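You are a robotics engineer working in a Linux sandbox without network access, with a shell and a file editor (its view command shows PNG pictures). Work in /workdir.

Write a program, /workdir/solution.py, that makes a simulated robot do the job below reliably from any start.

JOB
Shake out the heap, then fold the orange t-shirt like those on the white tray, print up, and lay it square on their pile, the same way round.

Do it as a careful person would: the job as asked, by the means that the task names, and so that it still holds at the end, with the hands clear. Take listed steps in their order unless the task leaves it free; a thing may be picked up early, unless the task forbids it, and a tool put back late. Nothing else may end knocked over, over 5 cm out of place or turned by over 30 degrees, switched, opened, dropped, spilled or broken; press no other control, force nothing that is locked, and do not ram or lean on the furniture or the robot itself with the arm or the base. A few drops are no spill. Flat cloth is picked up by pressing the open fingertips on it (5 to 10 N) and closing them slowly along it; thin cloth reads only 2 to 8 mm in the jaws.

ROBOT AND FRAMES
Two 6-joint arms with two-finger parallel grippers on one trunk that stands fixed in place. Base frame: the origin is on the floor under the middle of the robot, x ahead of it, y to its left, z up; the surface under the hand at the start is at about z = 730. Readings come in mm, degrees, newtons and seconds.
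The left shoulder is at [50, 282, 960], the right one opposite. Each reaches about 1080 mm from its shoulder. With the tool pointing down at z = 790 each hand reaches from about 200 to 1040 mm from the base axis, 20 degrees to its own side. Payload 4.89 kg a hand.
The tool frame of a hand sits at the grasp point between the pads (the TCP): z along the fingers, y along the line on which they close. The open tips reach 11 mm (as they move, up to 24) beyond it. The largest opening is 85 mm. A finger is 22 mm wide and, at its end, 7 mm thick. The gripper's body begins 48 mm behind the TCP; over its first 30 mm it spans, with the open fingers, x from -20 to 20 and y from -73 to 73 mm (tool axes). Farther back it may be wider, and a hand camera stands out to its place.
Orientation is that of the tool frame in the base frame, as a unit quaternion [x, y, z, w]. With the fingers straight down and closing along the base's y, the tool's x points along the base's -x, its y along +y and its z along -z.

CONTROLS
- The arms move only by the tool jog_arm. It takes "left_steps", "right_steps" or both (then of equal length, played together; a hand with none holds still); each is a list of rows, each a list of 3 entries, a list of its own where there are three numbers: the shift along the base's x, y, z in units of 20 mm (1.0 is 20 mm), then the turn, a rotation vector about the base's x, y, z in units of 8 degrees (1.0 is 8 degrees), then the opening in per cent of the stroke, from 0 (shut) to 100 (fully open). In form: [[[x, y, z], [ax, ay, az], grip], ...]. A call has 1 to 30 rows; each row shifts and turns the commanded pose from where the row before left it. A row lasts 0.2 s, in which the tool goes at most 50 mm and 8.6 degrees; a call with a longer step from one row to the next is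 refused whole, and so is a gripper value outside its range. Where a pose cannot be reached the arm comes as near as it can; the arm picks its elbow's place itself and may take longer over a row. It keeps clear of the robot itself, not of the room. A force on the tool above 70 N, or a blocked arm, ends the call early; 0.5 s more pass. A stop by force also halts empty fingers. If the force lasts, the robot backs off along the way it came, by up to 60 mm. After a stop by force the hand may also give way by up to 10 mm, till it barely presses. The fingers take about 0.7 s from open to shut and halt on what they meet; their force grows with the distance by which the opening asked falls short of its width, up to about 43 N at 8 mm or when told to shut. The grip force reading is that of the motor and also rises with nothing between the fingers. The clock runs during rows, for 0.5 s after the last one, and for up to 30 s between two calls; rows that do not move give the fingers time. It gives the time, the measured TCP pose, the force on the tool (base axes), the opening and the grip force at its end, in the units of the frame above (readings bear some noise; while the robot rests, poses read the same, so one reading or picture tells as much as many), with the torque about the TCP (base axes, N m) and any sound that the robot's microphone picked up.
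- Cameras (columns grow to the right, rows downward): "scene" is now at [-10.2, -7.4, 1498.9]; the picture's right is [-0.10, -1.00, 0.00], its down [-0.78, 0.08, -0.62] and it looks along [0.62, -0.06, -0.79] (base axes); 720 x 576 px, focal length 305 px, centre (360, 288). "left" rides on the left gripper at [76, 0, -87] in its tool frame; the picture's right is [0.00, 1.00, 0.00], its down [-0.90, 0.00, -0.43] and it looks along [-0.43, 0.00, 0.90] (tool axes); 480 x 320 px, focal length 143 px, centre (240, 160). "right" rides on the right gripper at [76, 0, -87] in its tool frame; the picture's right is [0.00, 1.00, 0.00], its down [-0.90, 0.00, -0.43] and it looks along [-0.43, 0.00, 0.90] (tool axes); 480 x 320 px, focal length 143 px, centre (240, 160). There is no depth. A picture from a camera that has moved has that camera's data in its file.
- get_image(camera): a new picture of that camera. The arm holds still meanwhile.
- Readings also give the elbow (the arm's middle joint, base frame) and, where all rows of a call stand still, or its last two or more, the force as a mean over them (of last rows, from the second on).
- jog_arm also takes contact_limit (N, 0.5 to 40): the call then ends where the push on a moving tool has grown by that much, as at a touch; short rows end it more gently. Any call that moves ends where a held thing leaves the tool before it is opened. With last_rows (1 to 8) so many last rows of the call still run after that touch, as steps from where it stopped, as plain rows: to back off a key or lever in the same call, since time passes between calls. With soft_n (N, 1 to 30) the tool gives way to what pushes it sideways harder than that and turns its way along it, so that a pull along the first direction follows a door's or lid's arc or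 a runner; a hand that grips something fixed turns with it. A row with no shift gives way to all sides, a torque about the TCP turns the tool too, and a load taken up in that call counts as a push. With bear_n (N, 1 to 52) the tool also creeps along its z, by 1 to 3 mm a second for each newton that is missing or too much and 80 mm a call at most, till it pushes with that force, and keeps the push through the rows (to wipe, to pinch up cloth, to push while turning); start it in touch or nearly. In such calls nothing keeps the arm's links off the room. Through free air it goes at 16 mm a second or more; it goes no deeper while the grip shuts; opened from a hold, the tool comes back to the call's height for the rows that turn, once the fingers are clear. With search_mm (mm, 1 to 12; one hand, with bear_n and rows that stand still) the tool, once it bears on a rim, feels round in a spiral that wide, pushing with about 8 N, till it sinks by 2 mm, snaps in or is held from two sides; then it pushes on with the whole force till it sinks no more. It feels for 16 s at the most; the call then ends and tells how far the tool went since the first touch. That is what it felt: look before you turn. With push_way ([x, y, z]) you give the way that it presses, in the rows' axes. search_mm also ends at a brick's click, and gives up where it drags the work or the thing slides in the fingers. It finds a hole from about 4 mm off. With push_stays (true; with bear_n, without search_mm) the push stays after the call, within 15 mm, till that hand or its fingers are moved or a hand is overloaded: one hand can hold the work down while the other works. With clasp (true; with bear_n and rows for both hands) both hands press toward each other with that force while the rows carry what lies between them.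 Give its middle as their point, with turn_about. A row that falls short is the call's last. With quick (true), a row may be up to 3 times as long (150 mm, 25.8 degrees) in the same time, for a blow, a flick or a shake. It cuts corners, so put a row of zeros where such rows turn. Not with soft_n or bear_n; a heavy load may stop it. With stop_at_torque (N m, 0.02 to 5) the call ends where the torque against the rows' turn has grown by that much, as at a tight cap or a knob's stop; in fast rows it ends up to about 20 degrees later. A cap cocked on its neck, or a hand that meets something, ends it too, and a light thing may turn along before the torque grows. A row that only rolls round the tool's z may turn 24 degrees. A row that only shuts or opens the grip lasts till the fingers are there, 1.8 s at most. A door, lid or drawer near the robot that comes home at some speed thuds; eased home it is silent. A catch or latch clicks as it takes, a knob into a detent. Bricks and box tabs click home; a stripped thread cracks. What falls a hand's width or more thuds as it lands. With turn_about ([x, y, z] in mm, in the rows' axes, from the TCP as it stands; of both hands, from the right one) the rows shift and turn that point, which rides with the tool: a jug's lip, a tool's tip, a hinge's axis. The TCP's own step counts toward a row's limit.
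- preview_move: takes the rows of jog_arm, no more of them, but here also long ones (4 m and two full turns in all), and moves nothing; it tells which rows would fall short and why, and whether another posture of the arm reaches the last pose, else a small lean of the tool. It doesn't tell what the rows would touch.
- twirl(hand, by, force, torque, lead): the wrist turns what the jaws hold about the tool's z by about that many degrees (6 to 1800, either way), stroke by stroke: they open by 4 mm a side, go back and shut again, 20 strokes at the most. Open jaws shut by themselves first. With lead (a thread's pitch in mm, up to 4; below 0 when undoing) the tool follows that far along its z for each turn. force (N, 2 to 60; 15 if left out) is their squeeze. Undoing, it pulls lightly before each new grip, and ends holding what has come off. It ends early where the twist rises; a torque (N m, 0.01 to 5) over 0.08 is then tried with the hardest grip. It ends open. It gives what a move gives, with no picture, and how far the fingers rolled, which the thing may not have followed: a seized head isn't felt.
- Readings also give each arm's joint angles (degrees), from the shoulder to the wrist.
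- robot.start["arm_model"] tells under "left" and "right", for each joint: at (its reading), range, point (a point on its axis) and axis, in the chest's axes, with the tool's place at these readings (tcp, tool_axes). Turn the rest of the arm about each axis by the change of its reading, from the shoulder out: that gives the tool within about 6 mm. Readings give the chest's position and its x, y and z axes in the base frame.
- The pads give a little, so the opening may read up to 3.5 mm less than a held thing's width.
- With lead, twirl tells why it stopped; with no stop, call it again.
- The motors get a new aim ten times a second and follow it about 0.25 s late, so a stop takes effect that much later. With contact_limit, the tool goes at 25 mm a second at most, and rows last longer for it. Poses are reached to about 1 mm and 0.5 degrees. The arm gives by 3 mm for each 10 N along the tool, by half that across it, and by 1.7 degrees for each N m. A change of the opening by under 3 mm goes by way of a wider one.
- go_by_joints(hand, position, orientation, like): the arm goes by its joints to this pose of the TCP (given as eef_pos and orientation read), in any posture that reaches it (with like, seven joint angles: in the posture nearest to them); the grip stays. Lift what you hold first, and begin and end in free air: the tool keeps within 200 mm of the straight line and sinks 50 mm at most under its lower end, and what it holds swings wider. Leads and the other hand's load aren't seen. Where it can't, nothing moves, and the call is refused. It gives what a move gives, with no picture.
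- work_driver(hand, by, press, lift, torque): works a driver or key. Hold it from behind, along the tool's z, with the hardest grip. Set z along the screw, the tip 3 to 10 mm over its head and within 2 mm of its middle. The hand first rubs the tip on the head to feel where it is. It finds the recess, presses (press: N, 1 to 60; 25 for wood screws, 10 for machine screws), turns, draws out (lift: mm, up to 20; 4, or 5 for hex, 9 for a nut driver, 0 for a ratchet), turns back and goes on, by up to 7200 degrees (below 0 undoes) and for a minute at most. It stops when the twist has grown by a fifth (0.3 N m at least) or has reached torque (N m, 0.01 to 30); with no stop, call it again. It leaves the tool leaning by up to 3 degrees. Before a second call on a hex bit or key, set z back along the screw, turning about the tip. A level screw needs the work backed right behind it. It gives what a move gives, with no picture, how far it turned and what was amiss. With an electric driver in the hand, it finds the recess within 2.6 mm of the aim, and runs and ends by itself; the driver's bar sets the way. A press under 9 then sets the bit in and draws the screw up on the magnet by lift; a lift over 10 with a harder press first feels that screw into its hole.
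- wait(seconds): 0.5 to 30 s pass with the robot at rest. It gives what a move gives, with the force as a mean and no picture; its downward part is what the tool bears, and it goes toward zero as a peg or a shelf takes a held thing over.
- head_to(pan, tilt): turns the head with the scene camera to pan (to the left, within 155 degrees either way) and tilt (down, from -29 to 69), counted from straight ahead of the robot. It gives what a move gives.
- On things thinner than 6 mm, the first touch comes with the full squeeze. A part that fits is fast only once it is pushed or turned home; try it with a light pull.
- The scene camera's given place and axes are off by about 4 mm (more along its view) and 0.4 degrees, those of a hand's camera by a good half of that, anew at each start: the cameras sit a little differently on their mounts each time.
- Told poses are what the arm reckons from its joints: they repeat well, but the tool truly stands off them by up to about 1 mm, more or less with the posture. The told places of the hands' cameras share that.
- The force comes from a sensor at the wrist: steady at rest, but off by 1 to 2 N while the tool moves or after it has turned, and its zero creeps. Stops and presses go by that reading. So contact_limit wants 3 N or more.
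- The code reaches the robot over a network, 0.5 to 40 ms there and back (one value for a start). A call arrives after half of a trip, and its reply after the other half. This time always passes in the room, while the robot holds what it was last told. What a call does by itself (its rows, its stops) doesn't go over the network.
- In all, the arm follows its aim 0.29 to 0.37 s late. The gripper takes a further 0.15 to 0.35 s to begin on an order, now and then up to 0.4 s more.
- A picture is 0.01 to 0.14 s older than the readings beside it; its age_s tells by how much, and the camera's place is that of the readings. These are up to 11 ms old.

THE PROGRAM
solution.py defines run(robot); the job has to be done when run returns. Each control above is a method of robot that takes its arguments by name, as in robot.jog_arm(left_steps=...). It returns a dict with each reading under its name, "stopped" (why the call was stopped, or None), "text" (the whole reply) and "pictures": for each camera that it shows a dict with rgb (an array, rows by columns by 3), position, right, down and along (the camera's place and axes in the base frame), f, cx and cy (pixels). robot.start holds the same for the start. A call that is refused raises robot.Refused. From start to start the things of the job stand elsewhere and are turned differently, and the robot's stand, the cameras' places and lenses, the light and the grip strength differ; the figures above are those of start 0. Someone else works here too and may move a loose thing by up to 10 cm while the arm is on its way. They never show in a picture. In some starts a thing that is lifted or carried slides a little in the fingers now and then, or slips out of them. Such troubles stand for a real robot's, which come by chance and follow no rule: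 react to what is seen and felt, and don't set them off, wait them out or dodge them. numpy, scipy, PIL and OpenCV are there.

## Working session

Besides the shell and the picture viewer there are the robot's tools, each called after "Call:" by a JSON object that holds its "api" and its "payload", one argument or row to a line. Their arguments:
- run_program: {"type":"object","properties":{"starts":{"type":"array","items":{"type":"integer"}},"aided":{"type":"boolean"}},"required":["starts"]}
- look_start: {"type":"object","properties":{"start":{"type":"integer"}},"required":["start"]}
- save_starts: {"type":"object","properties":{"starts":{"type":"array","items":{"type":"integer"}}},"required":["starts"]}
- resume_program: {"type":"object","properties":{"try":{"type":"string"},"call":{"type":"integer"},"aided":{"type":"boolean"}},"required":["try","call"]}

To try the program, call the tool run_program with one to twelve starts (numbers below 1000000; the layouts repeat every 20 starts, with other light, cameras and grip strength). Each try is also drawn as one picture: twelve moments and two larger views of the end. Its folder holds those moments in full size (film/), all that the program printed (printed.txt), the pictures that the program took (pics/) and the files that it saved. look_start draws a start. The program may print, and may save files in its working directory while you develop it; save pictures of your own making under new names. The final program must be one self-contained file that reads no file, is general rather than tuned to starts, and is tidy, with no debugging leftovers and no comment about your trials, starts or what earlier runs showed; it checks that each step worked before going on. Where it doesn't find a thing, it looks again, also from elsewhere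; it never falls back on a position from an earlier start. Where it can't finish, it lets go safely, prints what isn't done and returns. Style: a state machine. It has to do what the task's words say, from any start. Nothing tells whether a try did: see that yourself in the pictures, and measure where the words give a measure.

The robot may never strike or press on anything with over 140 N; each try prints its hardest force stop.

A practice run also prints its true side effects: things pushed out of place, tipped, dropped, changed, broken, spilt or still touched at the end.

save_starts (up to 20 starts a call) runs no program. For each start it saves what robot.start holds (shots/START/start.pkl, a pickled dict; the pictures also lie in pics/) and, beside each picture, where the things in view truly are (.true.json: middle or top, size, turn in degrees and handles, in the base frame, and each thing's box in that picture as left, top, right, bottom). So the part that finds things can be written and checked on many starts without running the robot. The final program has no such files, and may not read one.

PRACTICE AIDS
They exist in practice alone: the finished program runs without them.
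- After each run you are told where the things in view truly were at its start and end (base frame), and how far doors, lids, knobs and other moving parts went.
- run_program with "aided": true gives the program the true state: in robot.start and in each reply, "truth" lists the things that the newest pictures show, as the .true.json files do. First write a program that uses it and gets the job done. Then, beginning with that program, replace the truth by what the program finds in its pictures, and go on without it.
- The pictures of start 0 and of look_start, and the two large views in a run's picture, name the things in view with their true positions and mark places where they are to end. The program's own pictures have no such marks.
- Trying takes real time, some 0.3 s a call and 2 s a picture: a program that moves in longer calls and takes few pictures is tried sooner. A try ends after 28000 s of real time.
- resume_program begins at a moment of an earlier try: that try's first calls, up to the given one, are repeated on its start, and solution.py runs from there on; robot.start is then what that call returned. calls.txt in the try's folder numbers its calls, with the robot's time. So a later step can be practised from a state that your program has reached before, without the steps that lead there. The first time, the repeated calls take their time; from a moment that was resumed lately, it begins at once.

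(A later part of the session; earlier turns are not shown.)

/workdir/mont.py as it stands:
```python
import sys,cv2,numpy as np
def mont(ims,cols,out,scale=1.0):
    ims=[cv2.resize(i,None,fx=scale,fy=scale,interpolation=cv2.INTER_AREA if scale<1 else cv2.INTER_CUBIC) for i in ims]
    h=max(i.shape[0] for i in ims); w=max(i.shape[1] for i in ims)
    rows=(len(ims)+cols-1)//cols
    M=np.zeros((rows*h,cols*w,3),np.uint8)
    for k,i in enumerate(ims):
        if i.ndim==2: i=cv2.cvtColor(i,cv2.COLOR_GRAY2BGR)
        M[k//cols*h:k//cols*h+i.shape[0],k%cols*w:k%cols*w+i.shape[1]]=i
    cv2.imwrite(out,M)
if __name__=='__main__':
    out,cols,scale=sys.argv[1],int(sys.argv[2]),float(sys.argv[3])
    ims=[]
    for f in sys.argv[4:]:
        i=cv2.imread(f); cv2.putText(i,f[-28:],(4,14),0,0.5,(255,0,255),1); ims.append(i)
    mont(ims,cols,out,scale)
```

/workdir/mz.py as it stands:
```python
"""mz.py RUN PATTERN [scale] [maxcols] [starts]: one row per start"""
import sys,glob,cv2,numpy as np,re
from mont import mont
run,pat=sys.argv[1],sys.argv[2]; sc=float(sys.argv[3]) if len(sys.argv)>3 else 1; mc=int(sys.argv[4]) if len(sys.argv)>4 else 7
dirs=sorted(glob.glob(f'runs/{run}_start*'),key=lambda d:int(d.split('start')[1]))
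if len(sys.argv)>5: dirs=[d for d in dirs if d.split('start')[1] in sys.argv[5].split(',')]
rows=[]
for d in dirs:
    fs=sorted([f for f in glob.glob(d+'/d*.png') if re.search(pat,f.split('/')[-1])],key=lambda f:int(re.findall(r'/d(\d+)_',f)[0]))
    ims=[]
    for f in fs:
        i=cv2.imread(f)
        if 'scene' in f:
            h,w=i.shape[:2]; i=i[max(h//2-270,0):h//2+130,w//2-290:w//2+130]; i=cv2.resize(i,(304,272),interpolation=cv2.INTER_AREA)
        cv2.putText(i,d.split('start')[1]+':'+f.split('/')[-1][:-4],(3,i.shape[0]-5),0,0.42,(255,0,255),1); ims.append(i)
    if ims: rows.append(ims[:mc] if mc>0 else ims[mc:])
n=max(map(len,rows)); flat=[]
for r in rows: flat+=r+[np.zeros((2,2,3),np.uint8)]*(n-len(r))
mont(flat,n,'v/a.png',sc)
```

View /workdir/v/b.png

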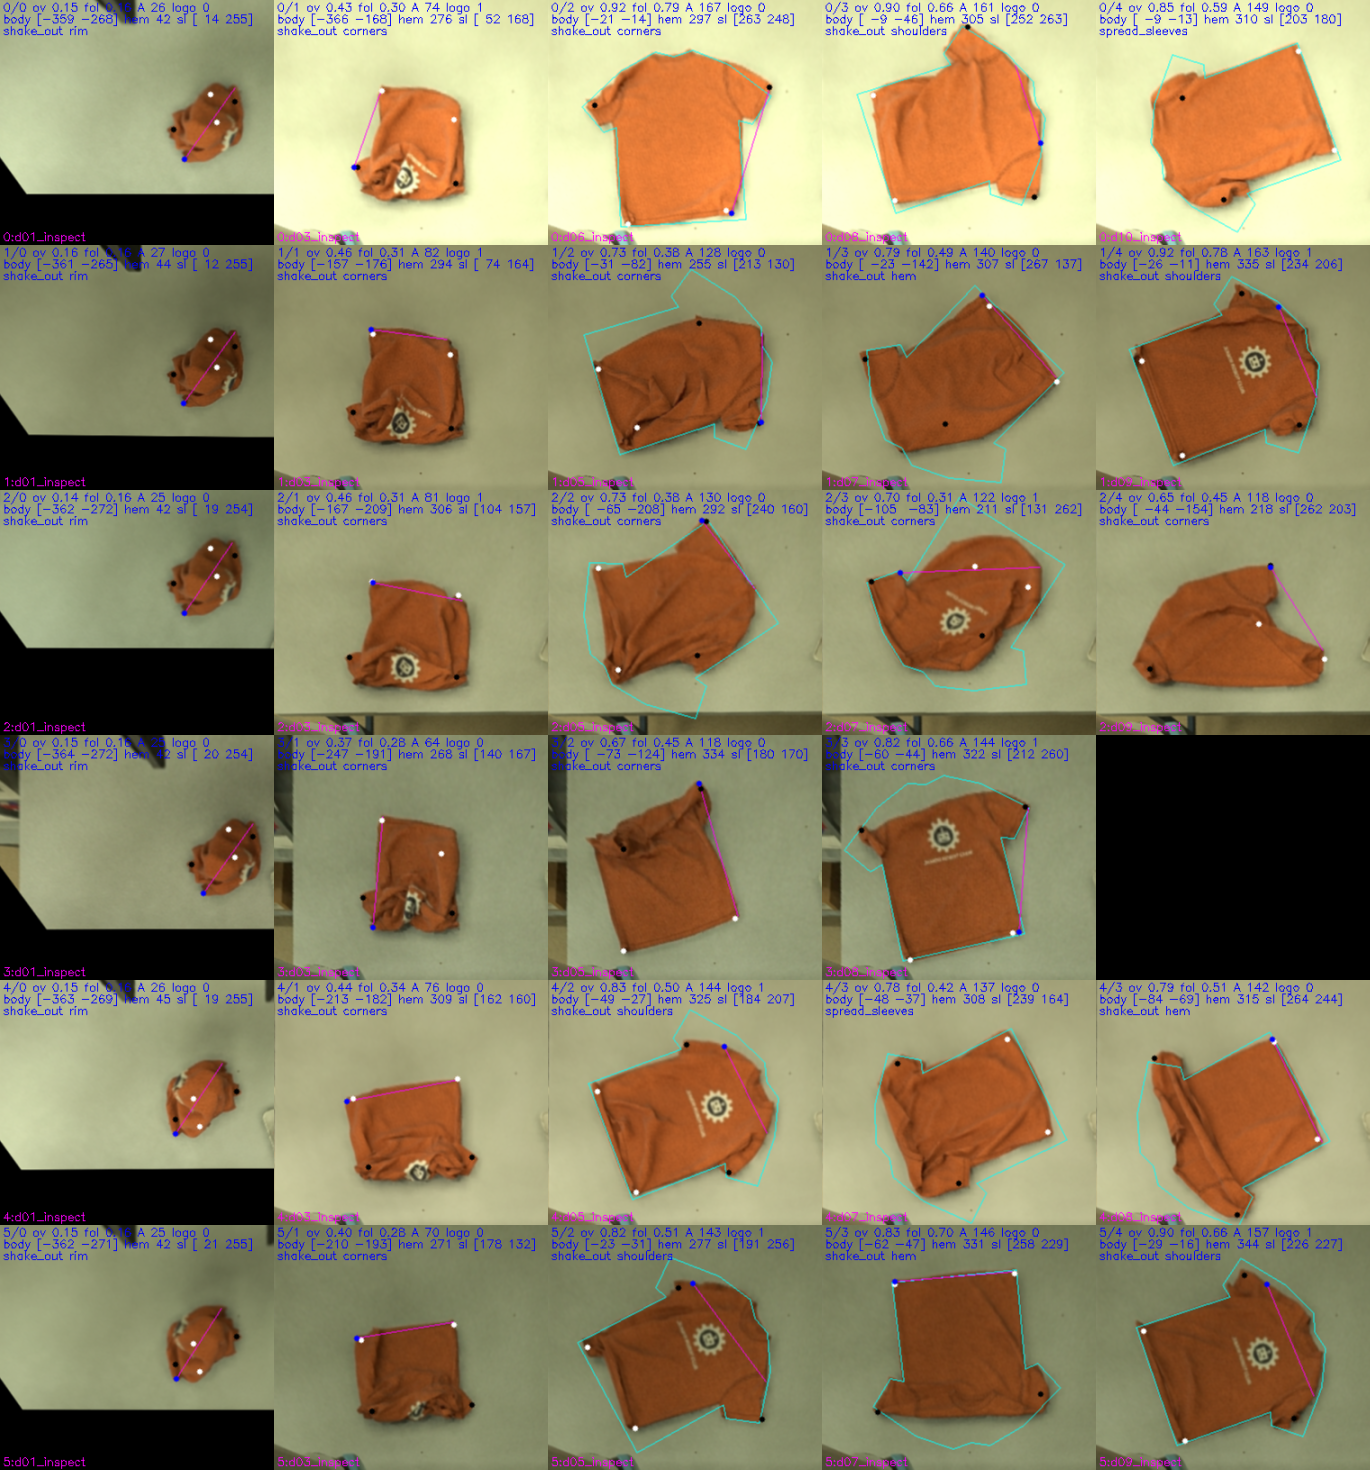

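View /workdir/v/a.png

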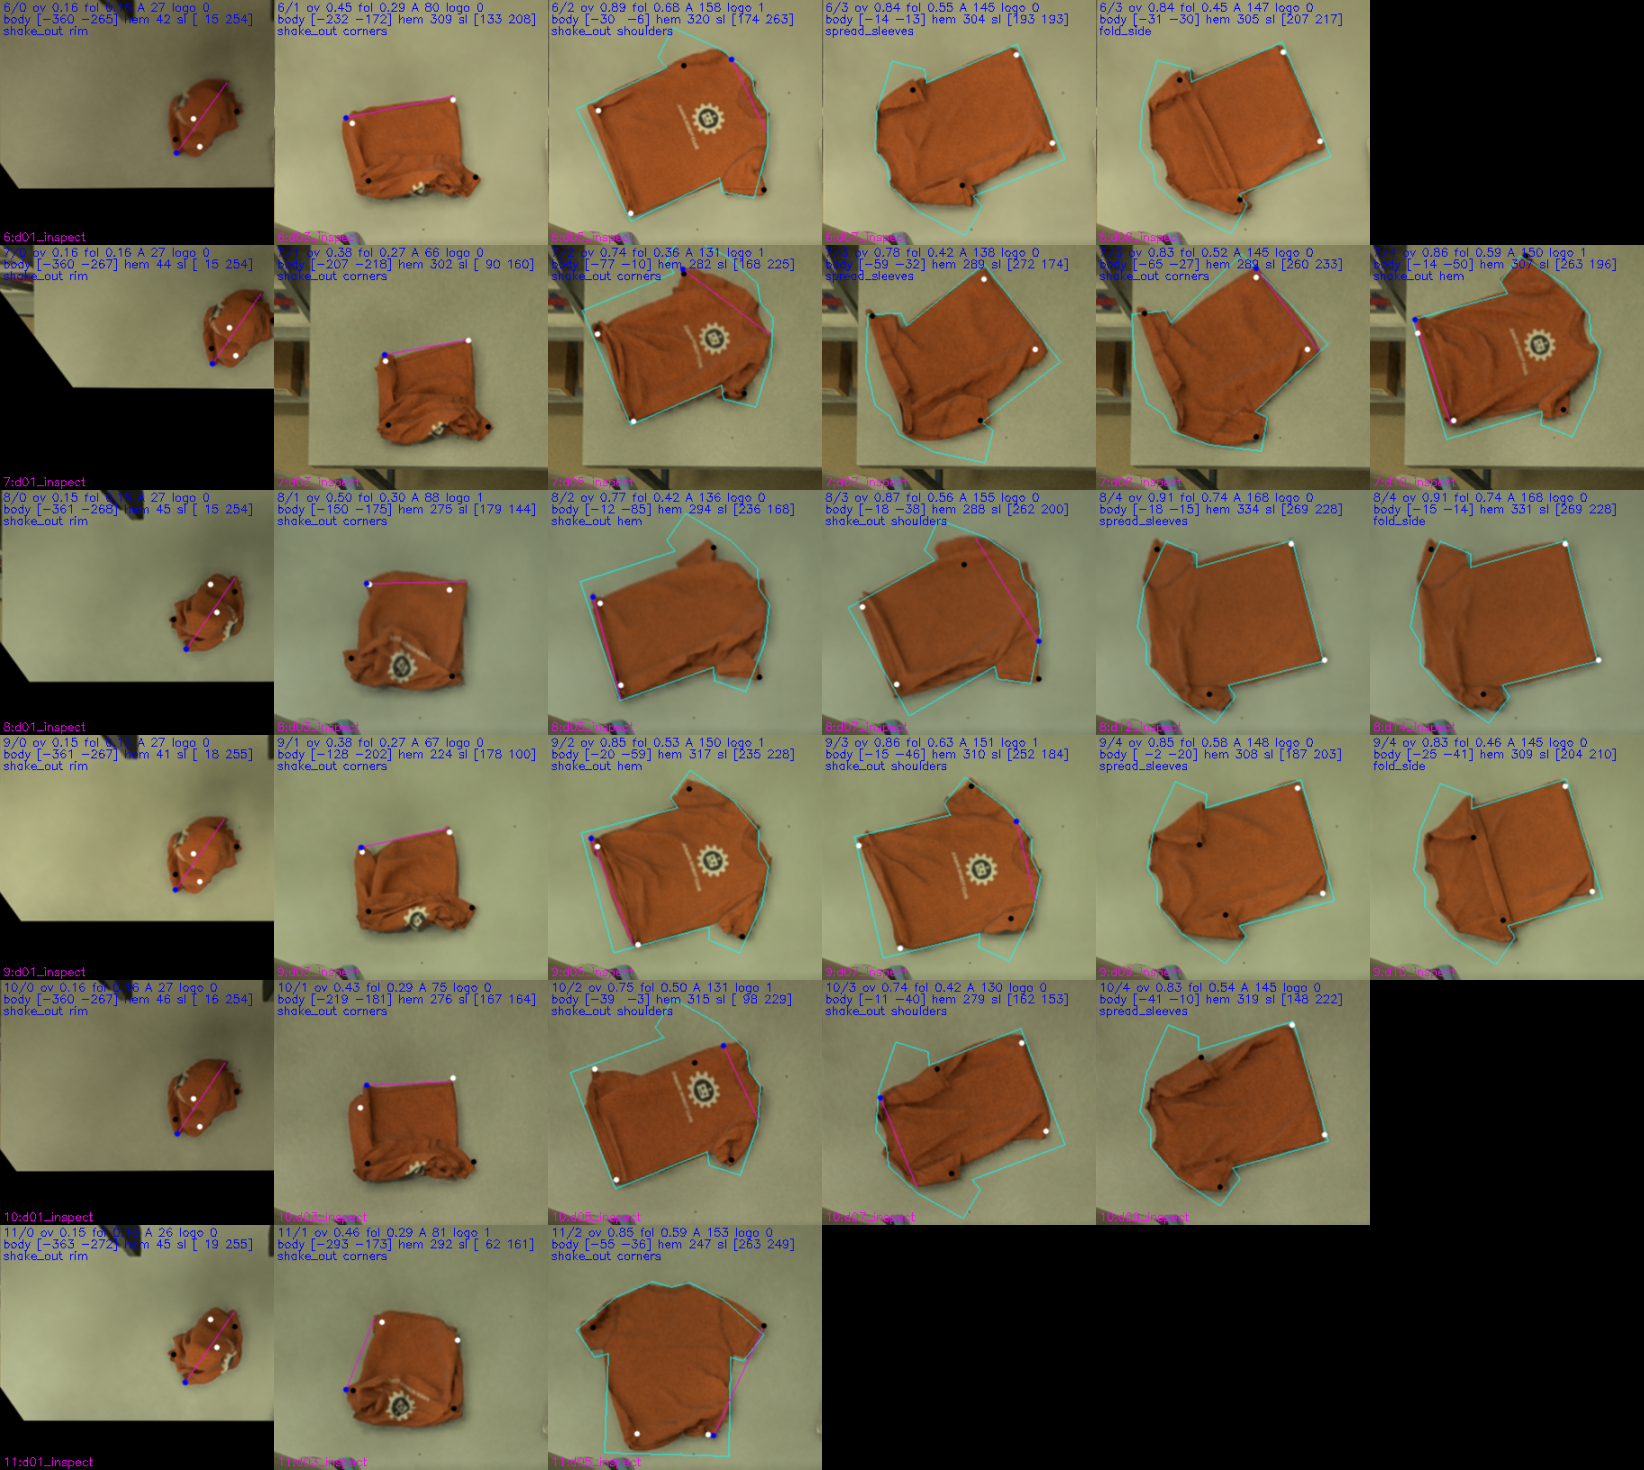

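```bash
cd /workdir; python3 mz.py 008 "folded|final" 0.9 7 6,8,9; cp v/a.png v/b.png; python3 mz.py 008 "put|carry" 0.7 5 6,8,9; ls runs/008_start6 runs/008_start9 | grep d[0-9]
```

```text
d01_inspect.png
d02_hang_scene.png
d03_inspect.png
d04_hang_scene.png
d05_inspect.png
d06_hang_scene.png
d07_inspect.png
d08_inspect.png
d09_put_left.png
d10_put_right.png
d11_folded.png
d12_put_left.png
d13_put_right.png
d14_folded.png
d15_put_left.png
d16_put_right.png
d17_folded.png
d18_carry_scene.png
d19_put_left.png
d20_put_right.png
d21_final.png
d01_inspect.png
d02_hang_scene.png
d03_inspect.png
d04_hang_scene.png
d05_inspect.png
d06_hang_scene.png
d07_inspect.png
d08_hang_scene.png
d09_inspect.png
d10_inspect.png
d11_put_left.png
d12_put_right.png
d13_folded.png
d14_put_left.png
d15_put_right.png
d16_folded.png
d17_put_left.png
d18_put_right.png
d19_folded.png
d20_carry_scene.png
d21_put_left.png
d22_put_right.png
d23_recover_scene.png
d24_recover_scene.png
d25_recover_scene.png
d26_recover_scene.png
d27_recover_scene.png
d28_recover_scene.png
d29_recover_scene.png
```

View /workdir/v/b.png

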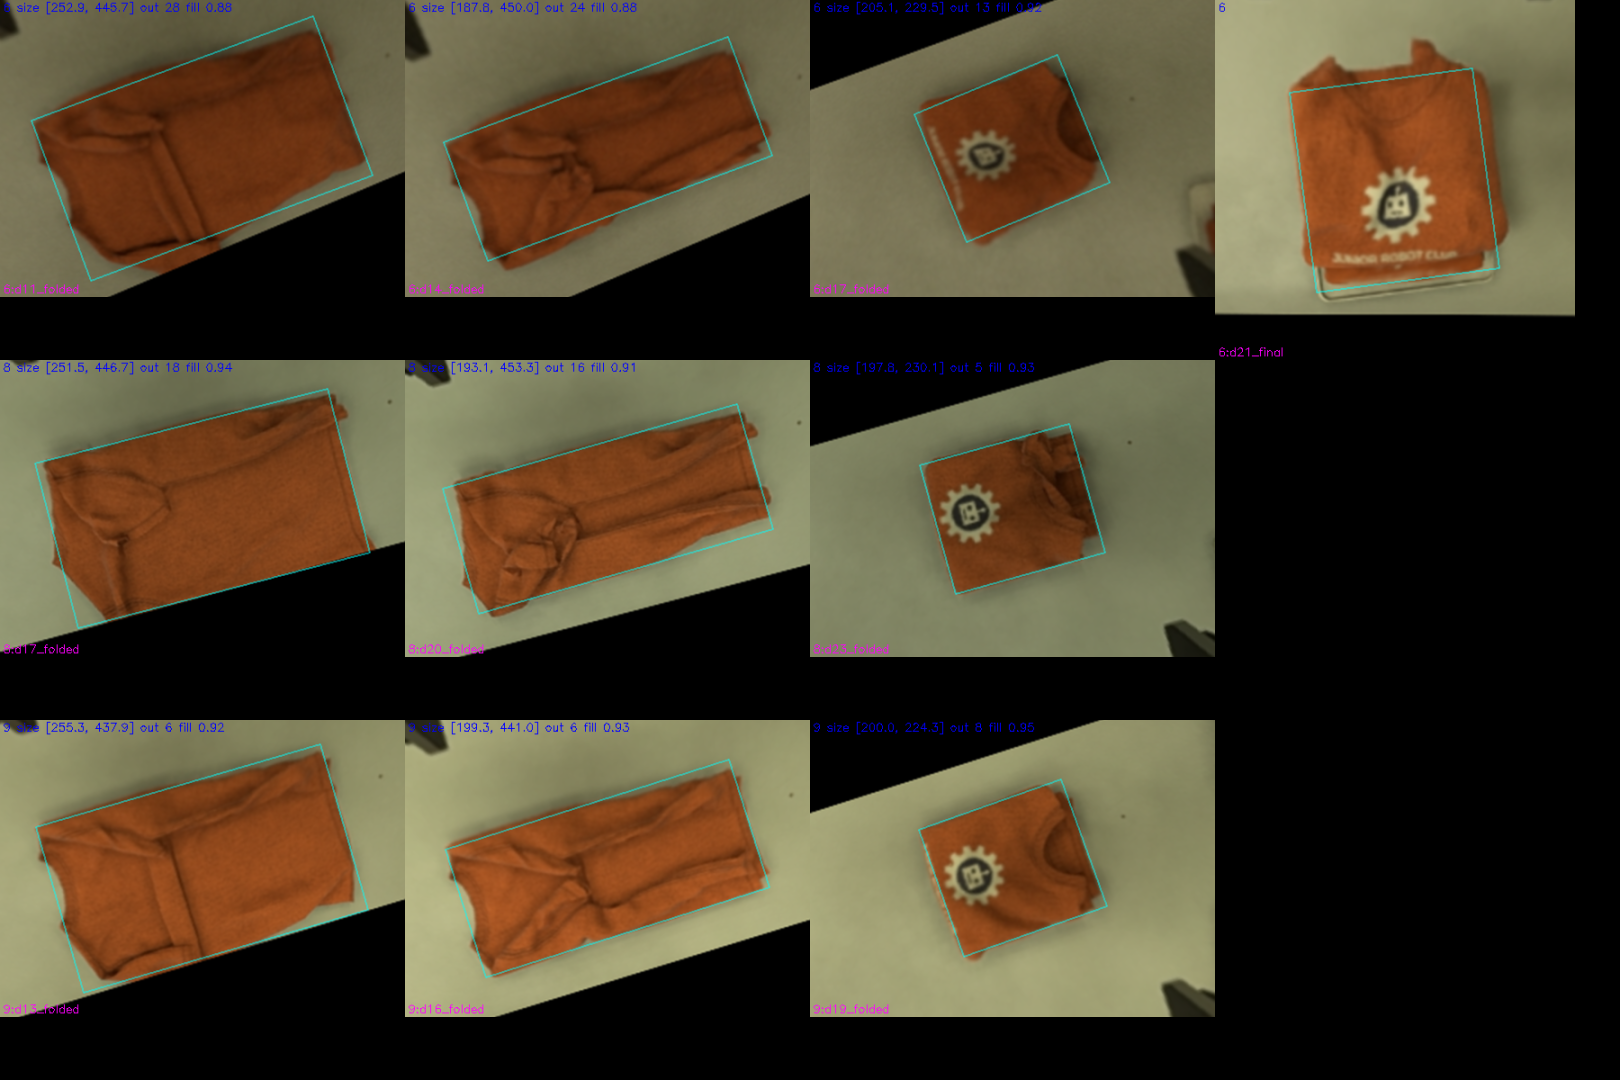

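```bash
cd /workdir; for s in 0 3 8 9 10 11; do echo "== $s"; grep -n -B2 "STATE recover" runs/008_start$s/log.txt | grep -v "pic\|^--" | cut -c1-420 | head -7; done
```

```text
== 0
67-01:44:55 t=88.7 #52 STATE inspect
68-01:45:00 t=90.1 #53   jog 17 {}  ([611.8, 467.6, 917.6], 85.2, [-0.8, 2.2, -3.6]) ([289.8, 325.1, 915.0], 84.8, [0.2, -0.3, -0.5]) TEXT clock: 90.1 | left_eef_pos: [611.8, 467.6, 917.6] | left_orientation: [0.947, 0.322, -0.002, 0.001] | left_wrist_force: [-0.8, 2.2, -3.6] | left_wrist_torque: [-0.28, -0.04, -0.01] | left_opening: 85.2 | left_gripper_force: 0.1 | left_joint angles: [-19.0, 14.7, 0.0, 107.9, 122.4,
69:01:45:00 t=90.1 #53 STATE recover
== 3
80-01:51:42 t=119.0 #61   jog 3 {}  ([621.3, 446.2, 767.3], 5.2, [1.5, -2.2, 4.2]) ([295.0, 327.3, 767.3], 3.6, [0.7, 0.1, 0.2]) 
81-01:51:57 t=120.8 #62   jog 6 {}  ([613.1, 468.4, 770.5], 40.4, [0.7, -0.4, 2.7]) ([288.3, 346.0, 770.4], 40.4, [0.5, -0.4, -0.3]) TEXT clock: 120.8 | left_eef_pos: [613.1, 468.4, 770.5] | left_orientation: [0.959, 0.283, -0.001, -0.001] | left_wrist_force: [0.7, -0.4, 2.7] | left_wrist_torque: [0.28, 0.5, 0.03] | left_opening: 40.4 | left_gripper_force: 0.1 | left_joint angles: [-19.0, 29.5, 0.0, 114.6, 144.0, 90.
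82:01:51:57 t=120.8 #62 STATE recover
107-01:58:11 t=155.4 #82   jog 3 {}  ([630.4, 449.7, 767.5], 4.0, [1.0, -1.8, 2.4]) ([285.9, 323.5, 766.1], 3.6, [1.2, -0.1, 0.3]) 
108-01:58:38 t=157.3 #83   jog 6 {}  ([624.0, 467.6, 770.1], 40.0, [-0.1, -1.4, 2.4]) ([282.4, 333.6, 768.6], 40.4, [0.4, -1.1, 0.4]) TEXT clock: 157.3 | left_eef_pos: [624.0, 467.6, 770.1] | left_orientation: [0.96, 0.281, 0.0, -0.003] | left_wrist_force: [-0.1, -1.4, 2.4] | left_wrist_torque: [0.42, 0.38, 0.02] | left_opening: 40.0 | left_gripper_force: 0.2 | left_joint angles: [-18.4, 30.5, 0.0, 112.8, 143.3, 90.3
109:01:58:38 t=157.3 #83 STATE recover
111-01:58:42 t=158.8 #85   jog 5 {}  ([623.9, 467.9, 898.7], 51.2, [0.3, -1.6, 2.3]) ([281.8, 333.2, 854.3], 51.6, [0.1, -0.3, 0.0]) TEXT clock: 158.8 | left_eef_pos: [623.9, 467.9, 898.7] | left_orientation: [0.96, 0.281, 0.001, -0.003] | left_wrist_force: [0.3, -1.6, 2.3] | left_wrist_torque: [0.42, 0.48, 0.04] | left_opening: 51.2 | left_gripper_force: 0.0 | left_joint angles: [-18.4, 17.6, 0.0, 107.4, 125.1, 90.4
== 8
108-01:56:06 t=160.2 #84   jog 30 {}  ([635.2, 428.8, 766.6], 2.7, [1.8, -2.5, 1.6]) ([295.2, 304.8, 767.3], 2.7, [0.3, -0.3, -0.7]) 
109-01:56:42 t=162.9 #85   jog 6 {}  ([623.2, 462.3, 900.6], 39.9, [1.4, -1.5, 1.0]) ([283.2, 338.0, 868.7], 39.5, [-0.7, -0.1, -0.8]) TEXT clock: 162.9 | left_eef_pos: [623.2, 462.3, 900.6] | left_orientation: [0.961, 0.276, 0.001, -0.001] | left_wrist_force: [1.4, -1.5, 1.0] | left_wrist_torque: [0.23, 0.24, 0.03] | left_opening: 39.9 | left_gripper_force: 0.0 | left_joint angles: [-18.0, 17.3, 0.0, 107.6, 125.0, 9
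110:01:56:42 t=162.9 #85 STATE recover
112-01:56:46 t=164.7 #87   jog 3 {}  ([623.4, 461.9, 937.9], 50.9, [2.4, -1.5, 0.7]) ([283.4, 337.7, 879.8], 50.9, [-0.5, -0.3, -1.0]) TEXT clock: 164.7 | left_eef_pos: [623.4, 461.9, 937.9] | left_orientation: [0.961, 0.276, 0.001, -0.001] | left_wrist_force: [2.4, -1.5, 0.7] | left_wrist_torque: [0.27, 0.37, 0.04] | left_opening: 50.9 | left_gripper_force: 0.1 | left_joint angles: [-17.9, 14.5, 0.0, 104.8, 119.4, 9
113:01:56:46 t=164.7 #87 STATE recover
115-01:56:49 t=165.8 #89   jog 3 {}  ([623.0, 461.8, 968.9], 50.9, [1.9, -1.9, 0.9]) ([283.4, 337.9, 897.4], 50.9, [-1.2, 0.1, -0.7]) TEXT clock: 165.8 | left_eef_pos: [623.0, 461.8, 968.9] | left_orientation: [0.961, 0.275, 0.001, -0.001] | left_wrist_force: [1.9, -1.9, 0.9] | left_wrist_torque: [0.28, 0.32, 0.01] | left_opening: 50.9 | left_gripper_force: 0.1 | left_joint angles: [-17.9, 12.5, 0.0, 102.3, 114.9, 90
116:01:56:49 t=165.8 #89 STATE recover
== 9
193-02:10:14 t=269.1 #152   jog 6 {} stopped in row 3 (left hand): the arm was blocked (arm near the other arm); the commanded pose is now the measured one ([293.7, -299.7, 831.3], 39.7, [-0.4, -3.9, 1.5]) ([311.8, -452.3, 831.4], 40.3, [4.7, 2.3, 6.2]) TEXT clock: 269.1 | left_eef_pos: [293.7, -299.7, 831.3] | left_orientation: [0.663, 0.741, -0.066, 0.089] | left_wrist_force: [-0.4, -3.9, 1.5] | left_wrist_torque: 
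194:02:10:14 t=269.1 #152 STATE recover
196-02:10:29 t=270.8 #154   jog 4 {}  ([293.5, -299.6, 831.5], 50.8, [-0.8, -4.7, 0.9]) ([312.0, -452.3, 836.3], 51.3, [4.7, 1.9, 5.5]) TEXT clock: 270.8 | left_eef_pos: [293.5, -299.6, 831.5] | left_orientation: [0.663, 0.741, -0.066, 0.09] | left_wrist_force: [-0.8, -4.7, 0.9] | left_wrist_torque: [0.66, -0.11, 0.04] | left_opening: 50.8 | left_gripper_force: 0.0 | left_joint angles: [60.6, 40.9, 0.0, 85.8, 138.9, 
197:02:10:29 t=270.8 #154 STATE recover
199-02:10:39 t=271.7 #156   jog 4 {}  ([293.5, -299.6, 831.5], 50.8, [-1.3, -3.9, 0.6]) ([311.9, -452.0, 841.3], 51.3, [4.9, 2.7, 5.5]) TEXT clock: 271.7 | left_eef_pos: [293.5, -299.6, 831.5] | left_orientation: [0.663, 0.741, -0.066, 0.09] | left_wrist_force: [-1.3, -3.9, 0.6] | left_wrist_torque: [0.54, -0.17, 0.03] | left_opening: 50.8 | left_gripper_force: 0.1 | left_joint angles: [60.6, 40.9, 0.0, 85.8, 138.9, 
200:02:10:39 t=271.7 #156 STATE recover
202-02:10:49 t=272.7 #158   jog 4 {}  ([293.5, -299.6, 831.5], 50.8, [-1.5, -3.8, 0.2]) ([311.8, -452.3, 846.5], 51.3, [4.9, 2.6, 5.3]) TEXT clock: 272.7 | left_eef_pos: [293.5, -299.6, 831.5] | left_orientation: [0.663, 0.741, -0.066, 0.09] | left_wrist_force: [-1.5, -3.8, 0.2] | left_wrist_torque: [0.51, -0.22, 0.04] | left_opening: 50.8 | left_gripper_force: 0.1 | left_joint angles: [60.6, 40.9, 0.0, 85.8, 138.9, 
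== 10
132-01:59:12 t=174.0 #103   jog 2 {}  ([745.5, 366.5, 767.7], 3.9, [1.9, -0.9, 1.0]) ([296.5, 240.2, 767.4], 3.9, [3.5, -0.7, 0.5]) 
133-01:59:30 t=176.0 #104   jog 6 {}  ([779.2, 376.0, 821.1], 40.0, [2.0, -1.2, 0.4]) ([263.4, 230.8, 816.9], 40.0, [2.6, -1.0, 0.3]) TEXT clock: 176.0 | left_eef_pos: [779.2, 376.0, 821.1] | left_orientation: [0.606, 0.795, 0.001, 0.0] | left_wrist_force: [2.0, -1.2, 0.4] | left_wrist_torque: [0.12, 0.28, 0.09] | left_opening: 40.0 | left_gripper_force: 0.0 | left_joint angles: [-7.2, 41.3, 0.0, 82.2, 123.7, 90.0, -
134:01:59:30 t=176.0 #104 STATE recover
136-01:59:36 t=177.7 #106   jog 4 {}  ([778.8, 376.2, 864.8], 51.2, [2.2, -0.8, 0.8]) ([263.3, 230.8, 823.7], 51.2, [2.8, -0.8, 0.5]) TEXT clock: 177.7 | left_eef_pos: [778.8, 376.2, 864.8] | left_orientation: [0.606, 0.795, 0.001, 0.0] | left_wrist_force: [2.2, -0.8, 0.8] | left_wrist_torque: [0.04, 0.3, 0.08] | left_opening: 51.2 | left_gripper_force: 0.0 | left_joint angles: [-7.2, 38.2, 0.0, 80.4, 118.7, 90.0, -8
137:01:59:36 t=177.7 #106 STATE recover
139-01:59:38 t=178.7 #108   jog 4 {}  ([778.9, 376.1, 906.5], 50.7, [1.3, -1.1, 0.4]) ([263.1, 230.6, 846.2], 51.2, [2.9, -0.6, 0.5]) TEXT clock: 178.7 | left_eef_pos: [778.9, 376.1, 906.5] | left_orientation: [0.606, 0.795, 0.002, 0.001] | left_wrist_force: [1.3, -1.1, 0.4] | left_wrist_torque: [0.09, 0.18, 0.07] | left_opening: 50.7 | left_gripper_force: 0.1 | left_joint angles: [-7.2, 35.7, 0.0, 78.0, 113.8, 90.0,
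140:01:59:38 t=178.7 #108 STATE recover
== 11
92-01:51:08 t=123.7 #73   jog 3 {}  ([628.3, 447.8, 767.0], 3.5, [5.2, -7.1, -1.5]) ([288.1, 324.0, 767.0], 4.0, [-0.8, 1.0, -0.7]) 
93-01:51:21 t=126.2 #74   jog 6 {}  ([622.7, 464.9, 769.2], 39.6, [5.9, -6.5, -1.4]) ([283.8, 337.2, 767.8], 40.0, [-1.5, 1.2, -0.6]) TEXT clock: 126.2 | left_eef_pos: [622.7, 464.9, 769.2] | left_orientation: [0.961, 0.278, 0.001, -0.001] | left_wrist_force: [5.9, -6.5, -1.4] | left_wrist_torque: [0.81, 0.72, -0.13] | left_opening: 39.6 | left_gripper_force: 0.1 | left_joint angles: [-18.3, 30.4, 0.0, 113.2, 143.7, 
94:01:51:21 t=126.2 #74 STATE recover
96-01:51:24 t=127.7 #76   jog 5 {}  ([622.3, 464.9, 876.5], 50.8, [6.1, -6.3, -1.5]) ([283.2, 337.6, 872.5], 51.3, [-1.6, 1.1, -1.1]) TEXT clock: 127.7 | left_eef_pos: [622.3, 464.9, 876.5] | left_orientation: [0.961, 0.278, 0.002, -0.001] | left_wrist_force: [6.1, -6.3, -1.5] | left_wrist_torque: [0.78, 0.75, -0.11] | left_opening: 50.8 | left_gripper_force: 0.0 | left_joint angles: [-18.3, 19.3, 0.0, 109.1, 128.6, 
97:01:51:24 t=127.7 #76 STATE recover
99-01:51:26 t=128.5 #78   jog 3 {}  ([622.5, 465.1, 881.3], 50.8, [5.6, -6.4, -1.8]) ([283.3, 337.7, 873.4], 51.3, [-1.6, 0.6, -1.1]) TEXT clock: 128.5 | left_eef_pos: [622.5, 465.1, 881.3] | left_orientation: [0.961, 0.278, 0.001, -0.002] | left_wrist_force: [5.6, -6.4, -1.8] | left_wrist_torque: [0.78, 0.69, -0.13] | left_opening: 50.8 | left_gripper_force: 0.0 | left_joint angles: [-18.3, 18.8, 0.0, 108.8, 127.7, 
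100:01:51:26 t=128.5 #78 STATE recover
```

```bash
cd /workdir; sed -n 1,75p runs/008_start6/log.txt | cut -c10-200 | grep -v " pic "
```

```text
t=0.0 #0 VARIANT 6 115.0 15.0 35.0 15.0 1
t=0.0 #0 STATE survey
t=3.0 #1   jog 11 {}  ([519.9, 430.4, 1132.6], 85.0, [1.9, 0.0, 1.7]) ([519.5, -329.7, 1132.0], 85.0, [-1.7, -0.8, 3.8]) 
t=6.0 #3   jog 11 {}  ([519.9, 429.2, 1133.4], 85.0, [1.4, 0.8, 1.5]) ([424.4, -450.4, 1033.9], 85.0, [-0.4, 0.1, 0.1]) 
t=7.5 #5   jog 4 {}  ([519.9, 429.9, 1132.6], 85.0, [1.5, 0.9, 1.4]) ([424.7, -300.7, 1032.7], 85.0, [-0.4, -0.5, -0.1]) 
t=7.5 #6 PILE [381.7, -306.1] 187.4 [204.3, 223.1] 795.0 out 7
t=7.5 #6 LAYOUT [448.3, 414.6] [520.0, 200.0]
t=7.5 #6 STATE inspect
t=10.5 #7   jog 11 {}  ([519.8, 430.8, 1132.6], 85.0, [1.4, 0.2, 1.4]) ([519.7, -330.0, 1132.8], 85.0, [-2.3, -1.0, 3.2]) 
t=13.4 #9   jog 11 {}  ([628.9, 16.2, 1063.1], 85.0, [-0.1, 0.2, 0.0]) ([520.4, -329.8, 1132.9], 85.0, [-2.5, -1.1, 3.4]) 
t=13.4 #11   preview every row is in reach
t=13.4 #11 INSPECT 6/0 ov 0.16 fol 0.16 A 27 logo 0 body [-360 -265] hem 42 sl [ 15 254] shake_out rim [766.8, 55.7] 233.2
t=13.4 #11 STATE shake_out
t=16.5 #12   jog 11 {}  ([494.0, 73.3, 922.7], 85.0, [1.1, 0.2, 1.1]) ([649.8, -33.5, 922.8], 85.0, [-2.2, -1.5, 4.8]) 
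t=16.5 #14 CORNERS [[474.5, 89.0], [669.0, -49.5]] [[-7.0, -1.8], [2.5, 3.2]]
t=18.7 #15   jog 4 {}  ([487.6, 70.6, 782.9], 42.1, [0.3, 0.3, 0.5]) ([651.6, -29.8, 783.2], 42.5, [-2.4, -1.0, 4.8]) 
t=19.9 #16   jog 2 {}  ([488.2, 70.4, 760.2], 42.1, [1.2, 0.2, 2.5]) ([651.5, -29.4, 759.5], 42.5, [-2.4, -1.4, 6.2]) 
t=20.8 #17   jog 1 {}  ([488.1, 70.6, 758.9], 42.1, [0.5, 0.7, 4.9]) ([651.6, -29.5, 757.9], 42.5, [-2.4, -1.3, 7.5]) 
t=21.6 #18   jog 1 {}  ([488.2, 70.6, 758.7], 42.1, [0.2, 0.8, 5.9]) ([651.9, -29.4, 757.3], 42.5, [-3.0, -1.7, 9.7]) 
t=22.5 #19   jog 1 {}  ([488.3, 70.5, 758.4], 42.1, [0.0, 0.8, 7.6]) ([652.2, -29.0, 757.1], 42.5, [-3.0, -1.5, 10.3]) 
t=30.8 #20   jog 8 {}  ([487.6, 70.2, 765.9], 7.0, [0.7, 0.2, 0.4]) ([651.4, -29.4, 765.1], 3.9, [-2.1, -1.1, 4.5]) 
t=34.3 #21   jog 14 {}  ([499.7, 289.9, 1298.2], 6.6, [1.4, 0.3, 1.1]) ([499.7, 109.9, 1297.6], 3.5, [-1.2, -0.8, 2.8]) 
t=35.1 #22   jog 1 {}  ([499.9, 298.7, 1298.3], 6.6, [1.8, 0.2, 1.0]) ([498.8, 100.5, 1297.5], 3.5, [-1.7, -1.0, 3.3]) 
t=36.0 #23   jog 1 {}  ([500.2, 309.0, 1298.1], 6.6, [2.0, -0.1, 1.1]) ([499.5, 90.4, 1298.3], 3.5, [-2.0, -0.3, 3.2]) 
t=36.8 #24   jog 1 {}  ([499.5, 318.1, 1298.9], 6.6, [1.6, -0.5, 1.2]) ([499.5, 81.4, 1296.9], 3.5, [-1.9, -0.2, 3.2]) 
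t=37.7 #25   jog 1 {}  ([500.2, 327.3, 1297.4], 6.6, [1.8, -0.8, 1.0]) ([500.1, 71.5, 1297.6], 3.5, [-1.8, 0.1, 2.9]) 
t=37.7 #25 STRETCH 251
t=40.5 #26   jog 6 {'quick': True}  ([499.6, 325.7, 1298.3], 6.6, [1.9, -0.4, 1.2]) ([499.5, 74.1, 1299.4], 3.5, [-2.0, -1.1, 3.3]) 
t=47.3 #28   jog 26 {}  ([375.3, 325.9, 777.9], 6.6, [1.9, -0.3, 2.2]) ([375.4, 74.5, 776.2], 3.1, [-1.2, -0.4, 5.1]) 
t=49.8 #29   jog 6 {}  ([339.8, 325.6, 910.6], 39.8, [1.6, 0.1, 1.4]) ([340.1, 74.9, 909.7], 40.6, [-1.6, -0.8, 2.8]) 
t=49.8 #29 STATE inspect
t=52.8 #30   jog 11 {}  ([520.9, 430.4, 1133.1], 85.0, [1.4, -0.1, 1.2]) ([520.3, -330.3, 1133.0], 84.6, [-2.1, -0.9, 3.5]) 
t=52.8 #32   preview every row is in reach
t=52.8 #32 INSPECT 6/1 ov 0.45 fol 0.29 A 80 logo 0 body [-232 -172] hem 309 sl [133 208] shake_out corners [134.8, 180.2] 8.2
t=52.8 #32 STATE shake_out
t=56.2 #33   jog 13 {}  ([556.5, 361.0, 873.7], 85.0, [1.8, 0.3, 1.7]) ([610.0, 96.6, 873.2], 84.6, [-1.5, -1.0, 3.8]) 
t=56.2 #35 CORNERS [[573.2, 380.4], [631.6, 83.8]] [[3.1, 5.6], [-3.3, 4.2]]
t=58.2 #36   jog 3 {}  ([558.9, 366.6, 778.0], 42.1, [1.9, 0.4, 1.5]) ([605.9, 100.4, 777.9], 41.7, [-2.1, -1.1, 3.6]) 
t=59.2 #37   jog 2 {}  ([559.5, 366.7, 756.1], 42.5, [0.8, 0.5, 7.6]) ([605.9, 100.5, 754.9], 42.1, [-1.9, -1.1, 6.1]) 
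t=60.1 #38   jog 1 {}  ([559.5, 366.7, 756.1], 42.1, [1.1, 0.3, 7.3]) ([605.9, 100.6, 754.6], 42.1, [-2.7, -1.4, 8.3]) 
t=61.0 #39   jog 1 {}  ([559.6, 366.7, 755.9], 42.5, [0.4, 0.3, 9.4]) ([606.0, 100.6, 754.5], 42.1, [-2.8, -1.7, 10.0]) 
t=69.0 #40   jog 8 {}  ([559.2, 366.4, 763.6], 5.9, [1.7, 0.4, 1.4]) ([606.1, 101.0, 761.9], 4.3, [-1.8, -0.9, 3.4]) 
t=72.6 #41   jog 13 {}  ([499.9, 327.8, 1298.4], 5.9, [1.5, 0.6, 1.0]) ([499.1, 72.4, 1298.3], 3.9, [-1.9, -1.2, 3.1]) 
t=74.4 #42   jog 1 {}  ([500.1, 337.1, 1298.3], 5.9, [1.4, -0.4, 1.2]) ([499.7, 63.3, 1298.5], 3.9, [-1.6, -0.6, 3.2]) 
t=75.2 #43   jog 1 {}  ([499.8, 345.7, 1298.2], 5.9, [1.1, -2.0, 1.1]) ([498.3, 53.2, 1299.0], 4.3, [-1.7, 1.9, 3.1]) 
t=75.2 #43 STRETCH 274
t=77.3 #44   jog 6 {'quick': True}  ([500.2, 338.9, 1297.4], 5.9, [1.4, 0.5, 1.2]) ([500.4, 63.4, 1297.2], 3.9, [-1.2, -0.8, 2.9]) 
t=84.2 #46   jog 30 {}  ([598.1, 403.7, 799.3], 4.7, [2.1, 0.4, 2.1]) ([339.9, 309.5, 799.0], 3.9, [-0.3, 0.0, 0.8]) 
t=85.0 #47   jog 1 {}  ([587.2, 432.8, 768.3], 4.7, [2.1, -0.1, 2.5]) ([329.3, 339.3, 767.7], 3.9, [-0.2, -0.6, 0.8]) 
t=87.6 #48   jog 6 {}  ([574.7, 465.5, 901.8], 40.2, [2.1, 0.6, 2.1]) ([317.6, 371.5, 901.8], 40.2, [-0.9, -0.3, 0.8]) 
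t=87.6 #48 STATE inspect
t=91.6 #49   jog 17 {}  ([520.9, 430.1, 1132.8], 84.6, [2.2, 0.3, 1.6]) ([519.9, -330.2, 1132.7], 85.0, [-1.6, -0.4, 3.6]) 
t=91.6 #51   preview every row is in reach
t=91.6 #51 INSPECT 6/2 ov 0.89 fol 0.68 A 158 logo 1 body [-30  -6] hem 320 sl [174 263] shake_out shoulders [645.9, -6.8] 115.3
t=91.6 #51 STATE shake_out
t=95.0 #52   jog 13 {}  ([723.3, 92.3, 873.0], 84.6, [2.3, 0.9, 2.4]) ([522.0, -3.5, 873.6], 85.0, [-0.6, -0.2, 1.3]) 
t=95.0 #54 CORNERS [[734.8, 69.4], [533.0, -27.0]] [[-4.5, -2.2], [2.9, 1.2]]
t=97.0 #55   jog 3 {}  ([724.6, 80.6, 779.4], 32.0, [2.2, 0.3, 2.4]) ([529.5, -12.4, 778.7], 32.4, [-0.4, -0.6, 1.8]) 
t=98.1 #56   jog 2 {}  ([724.7, 80.6, 756.4], 32.0, [2.5, 0.6, 6.6]) ([529.7, -12.5, 755.6], 32.4, [-0.7, -0.3, 5.9]) 
t=98.9 #57   jog 1 {}  ([724.8, 80.5, 756.3], 32.4, [1.7, 1.0, 8.4]) ([529.8, -12.5, 755.6], 32.4, [-0.8, -1.1, 6.8]) 
```

```bash
cd /workdir; python3 - <<'E'
import cv2,glob,numpy as np
from mont import mont
ims=[]
for s,pat in ((0,'d04'),(0,'d05'),(0,'d07'),(0,'d09'),(3,'d06'),(3,'d07'),(3,'d09'),(3,'d10'),(3,'d11'),(11,'d04'),(11,'d06'),(11,'d07')):
    f=glob.glob(f'runs/008_start{s}/{pat}*')
    if not f: continue
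    i=cv2.imread(f[0]); h,w=i.shape[:2]
    if 'scene' in f[0]: i=i[0:430,60:560]
    cv2.putText(i,f[0][8:],(3,i.shape[0]-5),0,0.5,(255,0,255),1); ims.append(i)
mont(ims,4,'v/a.png',0.95)
E
ls runs/008_start3 runs/008_start11 runs/008_start0| grep "^d"
```

```text
d01_inspect.png
d02_hang_scene.png
d03_inspect.png
d04_hang_scene.png
d05_recover_scene.png
d06_inspect.png
d07_hang_scene.png
d08_inspect.png
d09_hang_scene.png
d10_inspect.png
d01_inspect.png
d02_hang_scene.png
d03_inspect.png
d04_hang_scene.png
d05_inspect.png
d06_hang_scene.png
d07_recover_scene.png
d08_recover_scene.png
d09_recover_scene.png
d10_recover_scene.png
d11_recover_scene.png
d12_recover_scene.png
d13_recover_scene.png
d01_inspect.png
d02_hang_scene.png
d03_inspect.png
d04_hang_scene.png
d05_inspect.png
d06_hang_scene.png
d07_recover_scene.png
d08_inspect.png
d09_hang_scene.png
d10_recover_scene.png
d11_recover_scene.png
d12_recover_scene.png
d13_recover_scene.png
d14_recover_scene.png
d15_recover_scene.png
```

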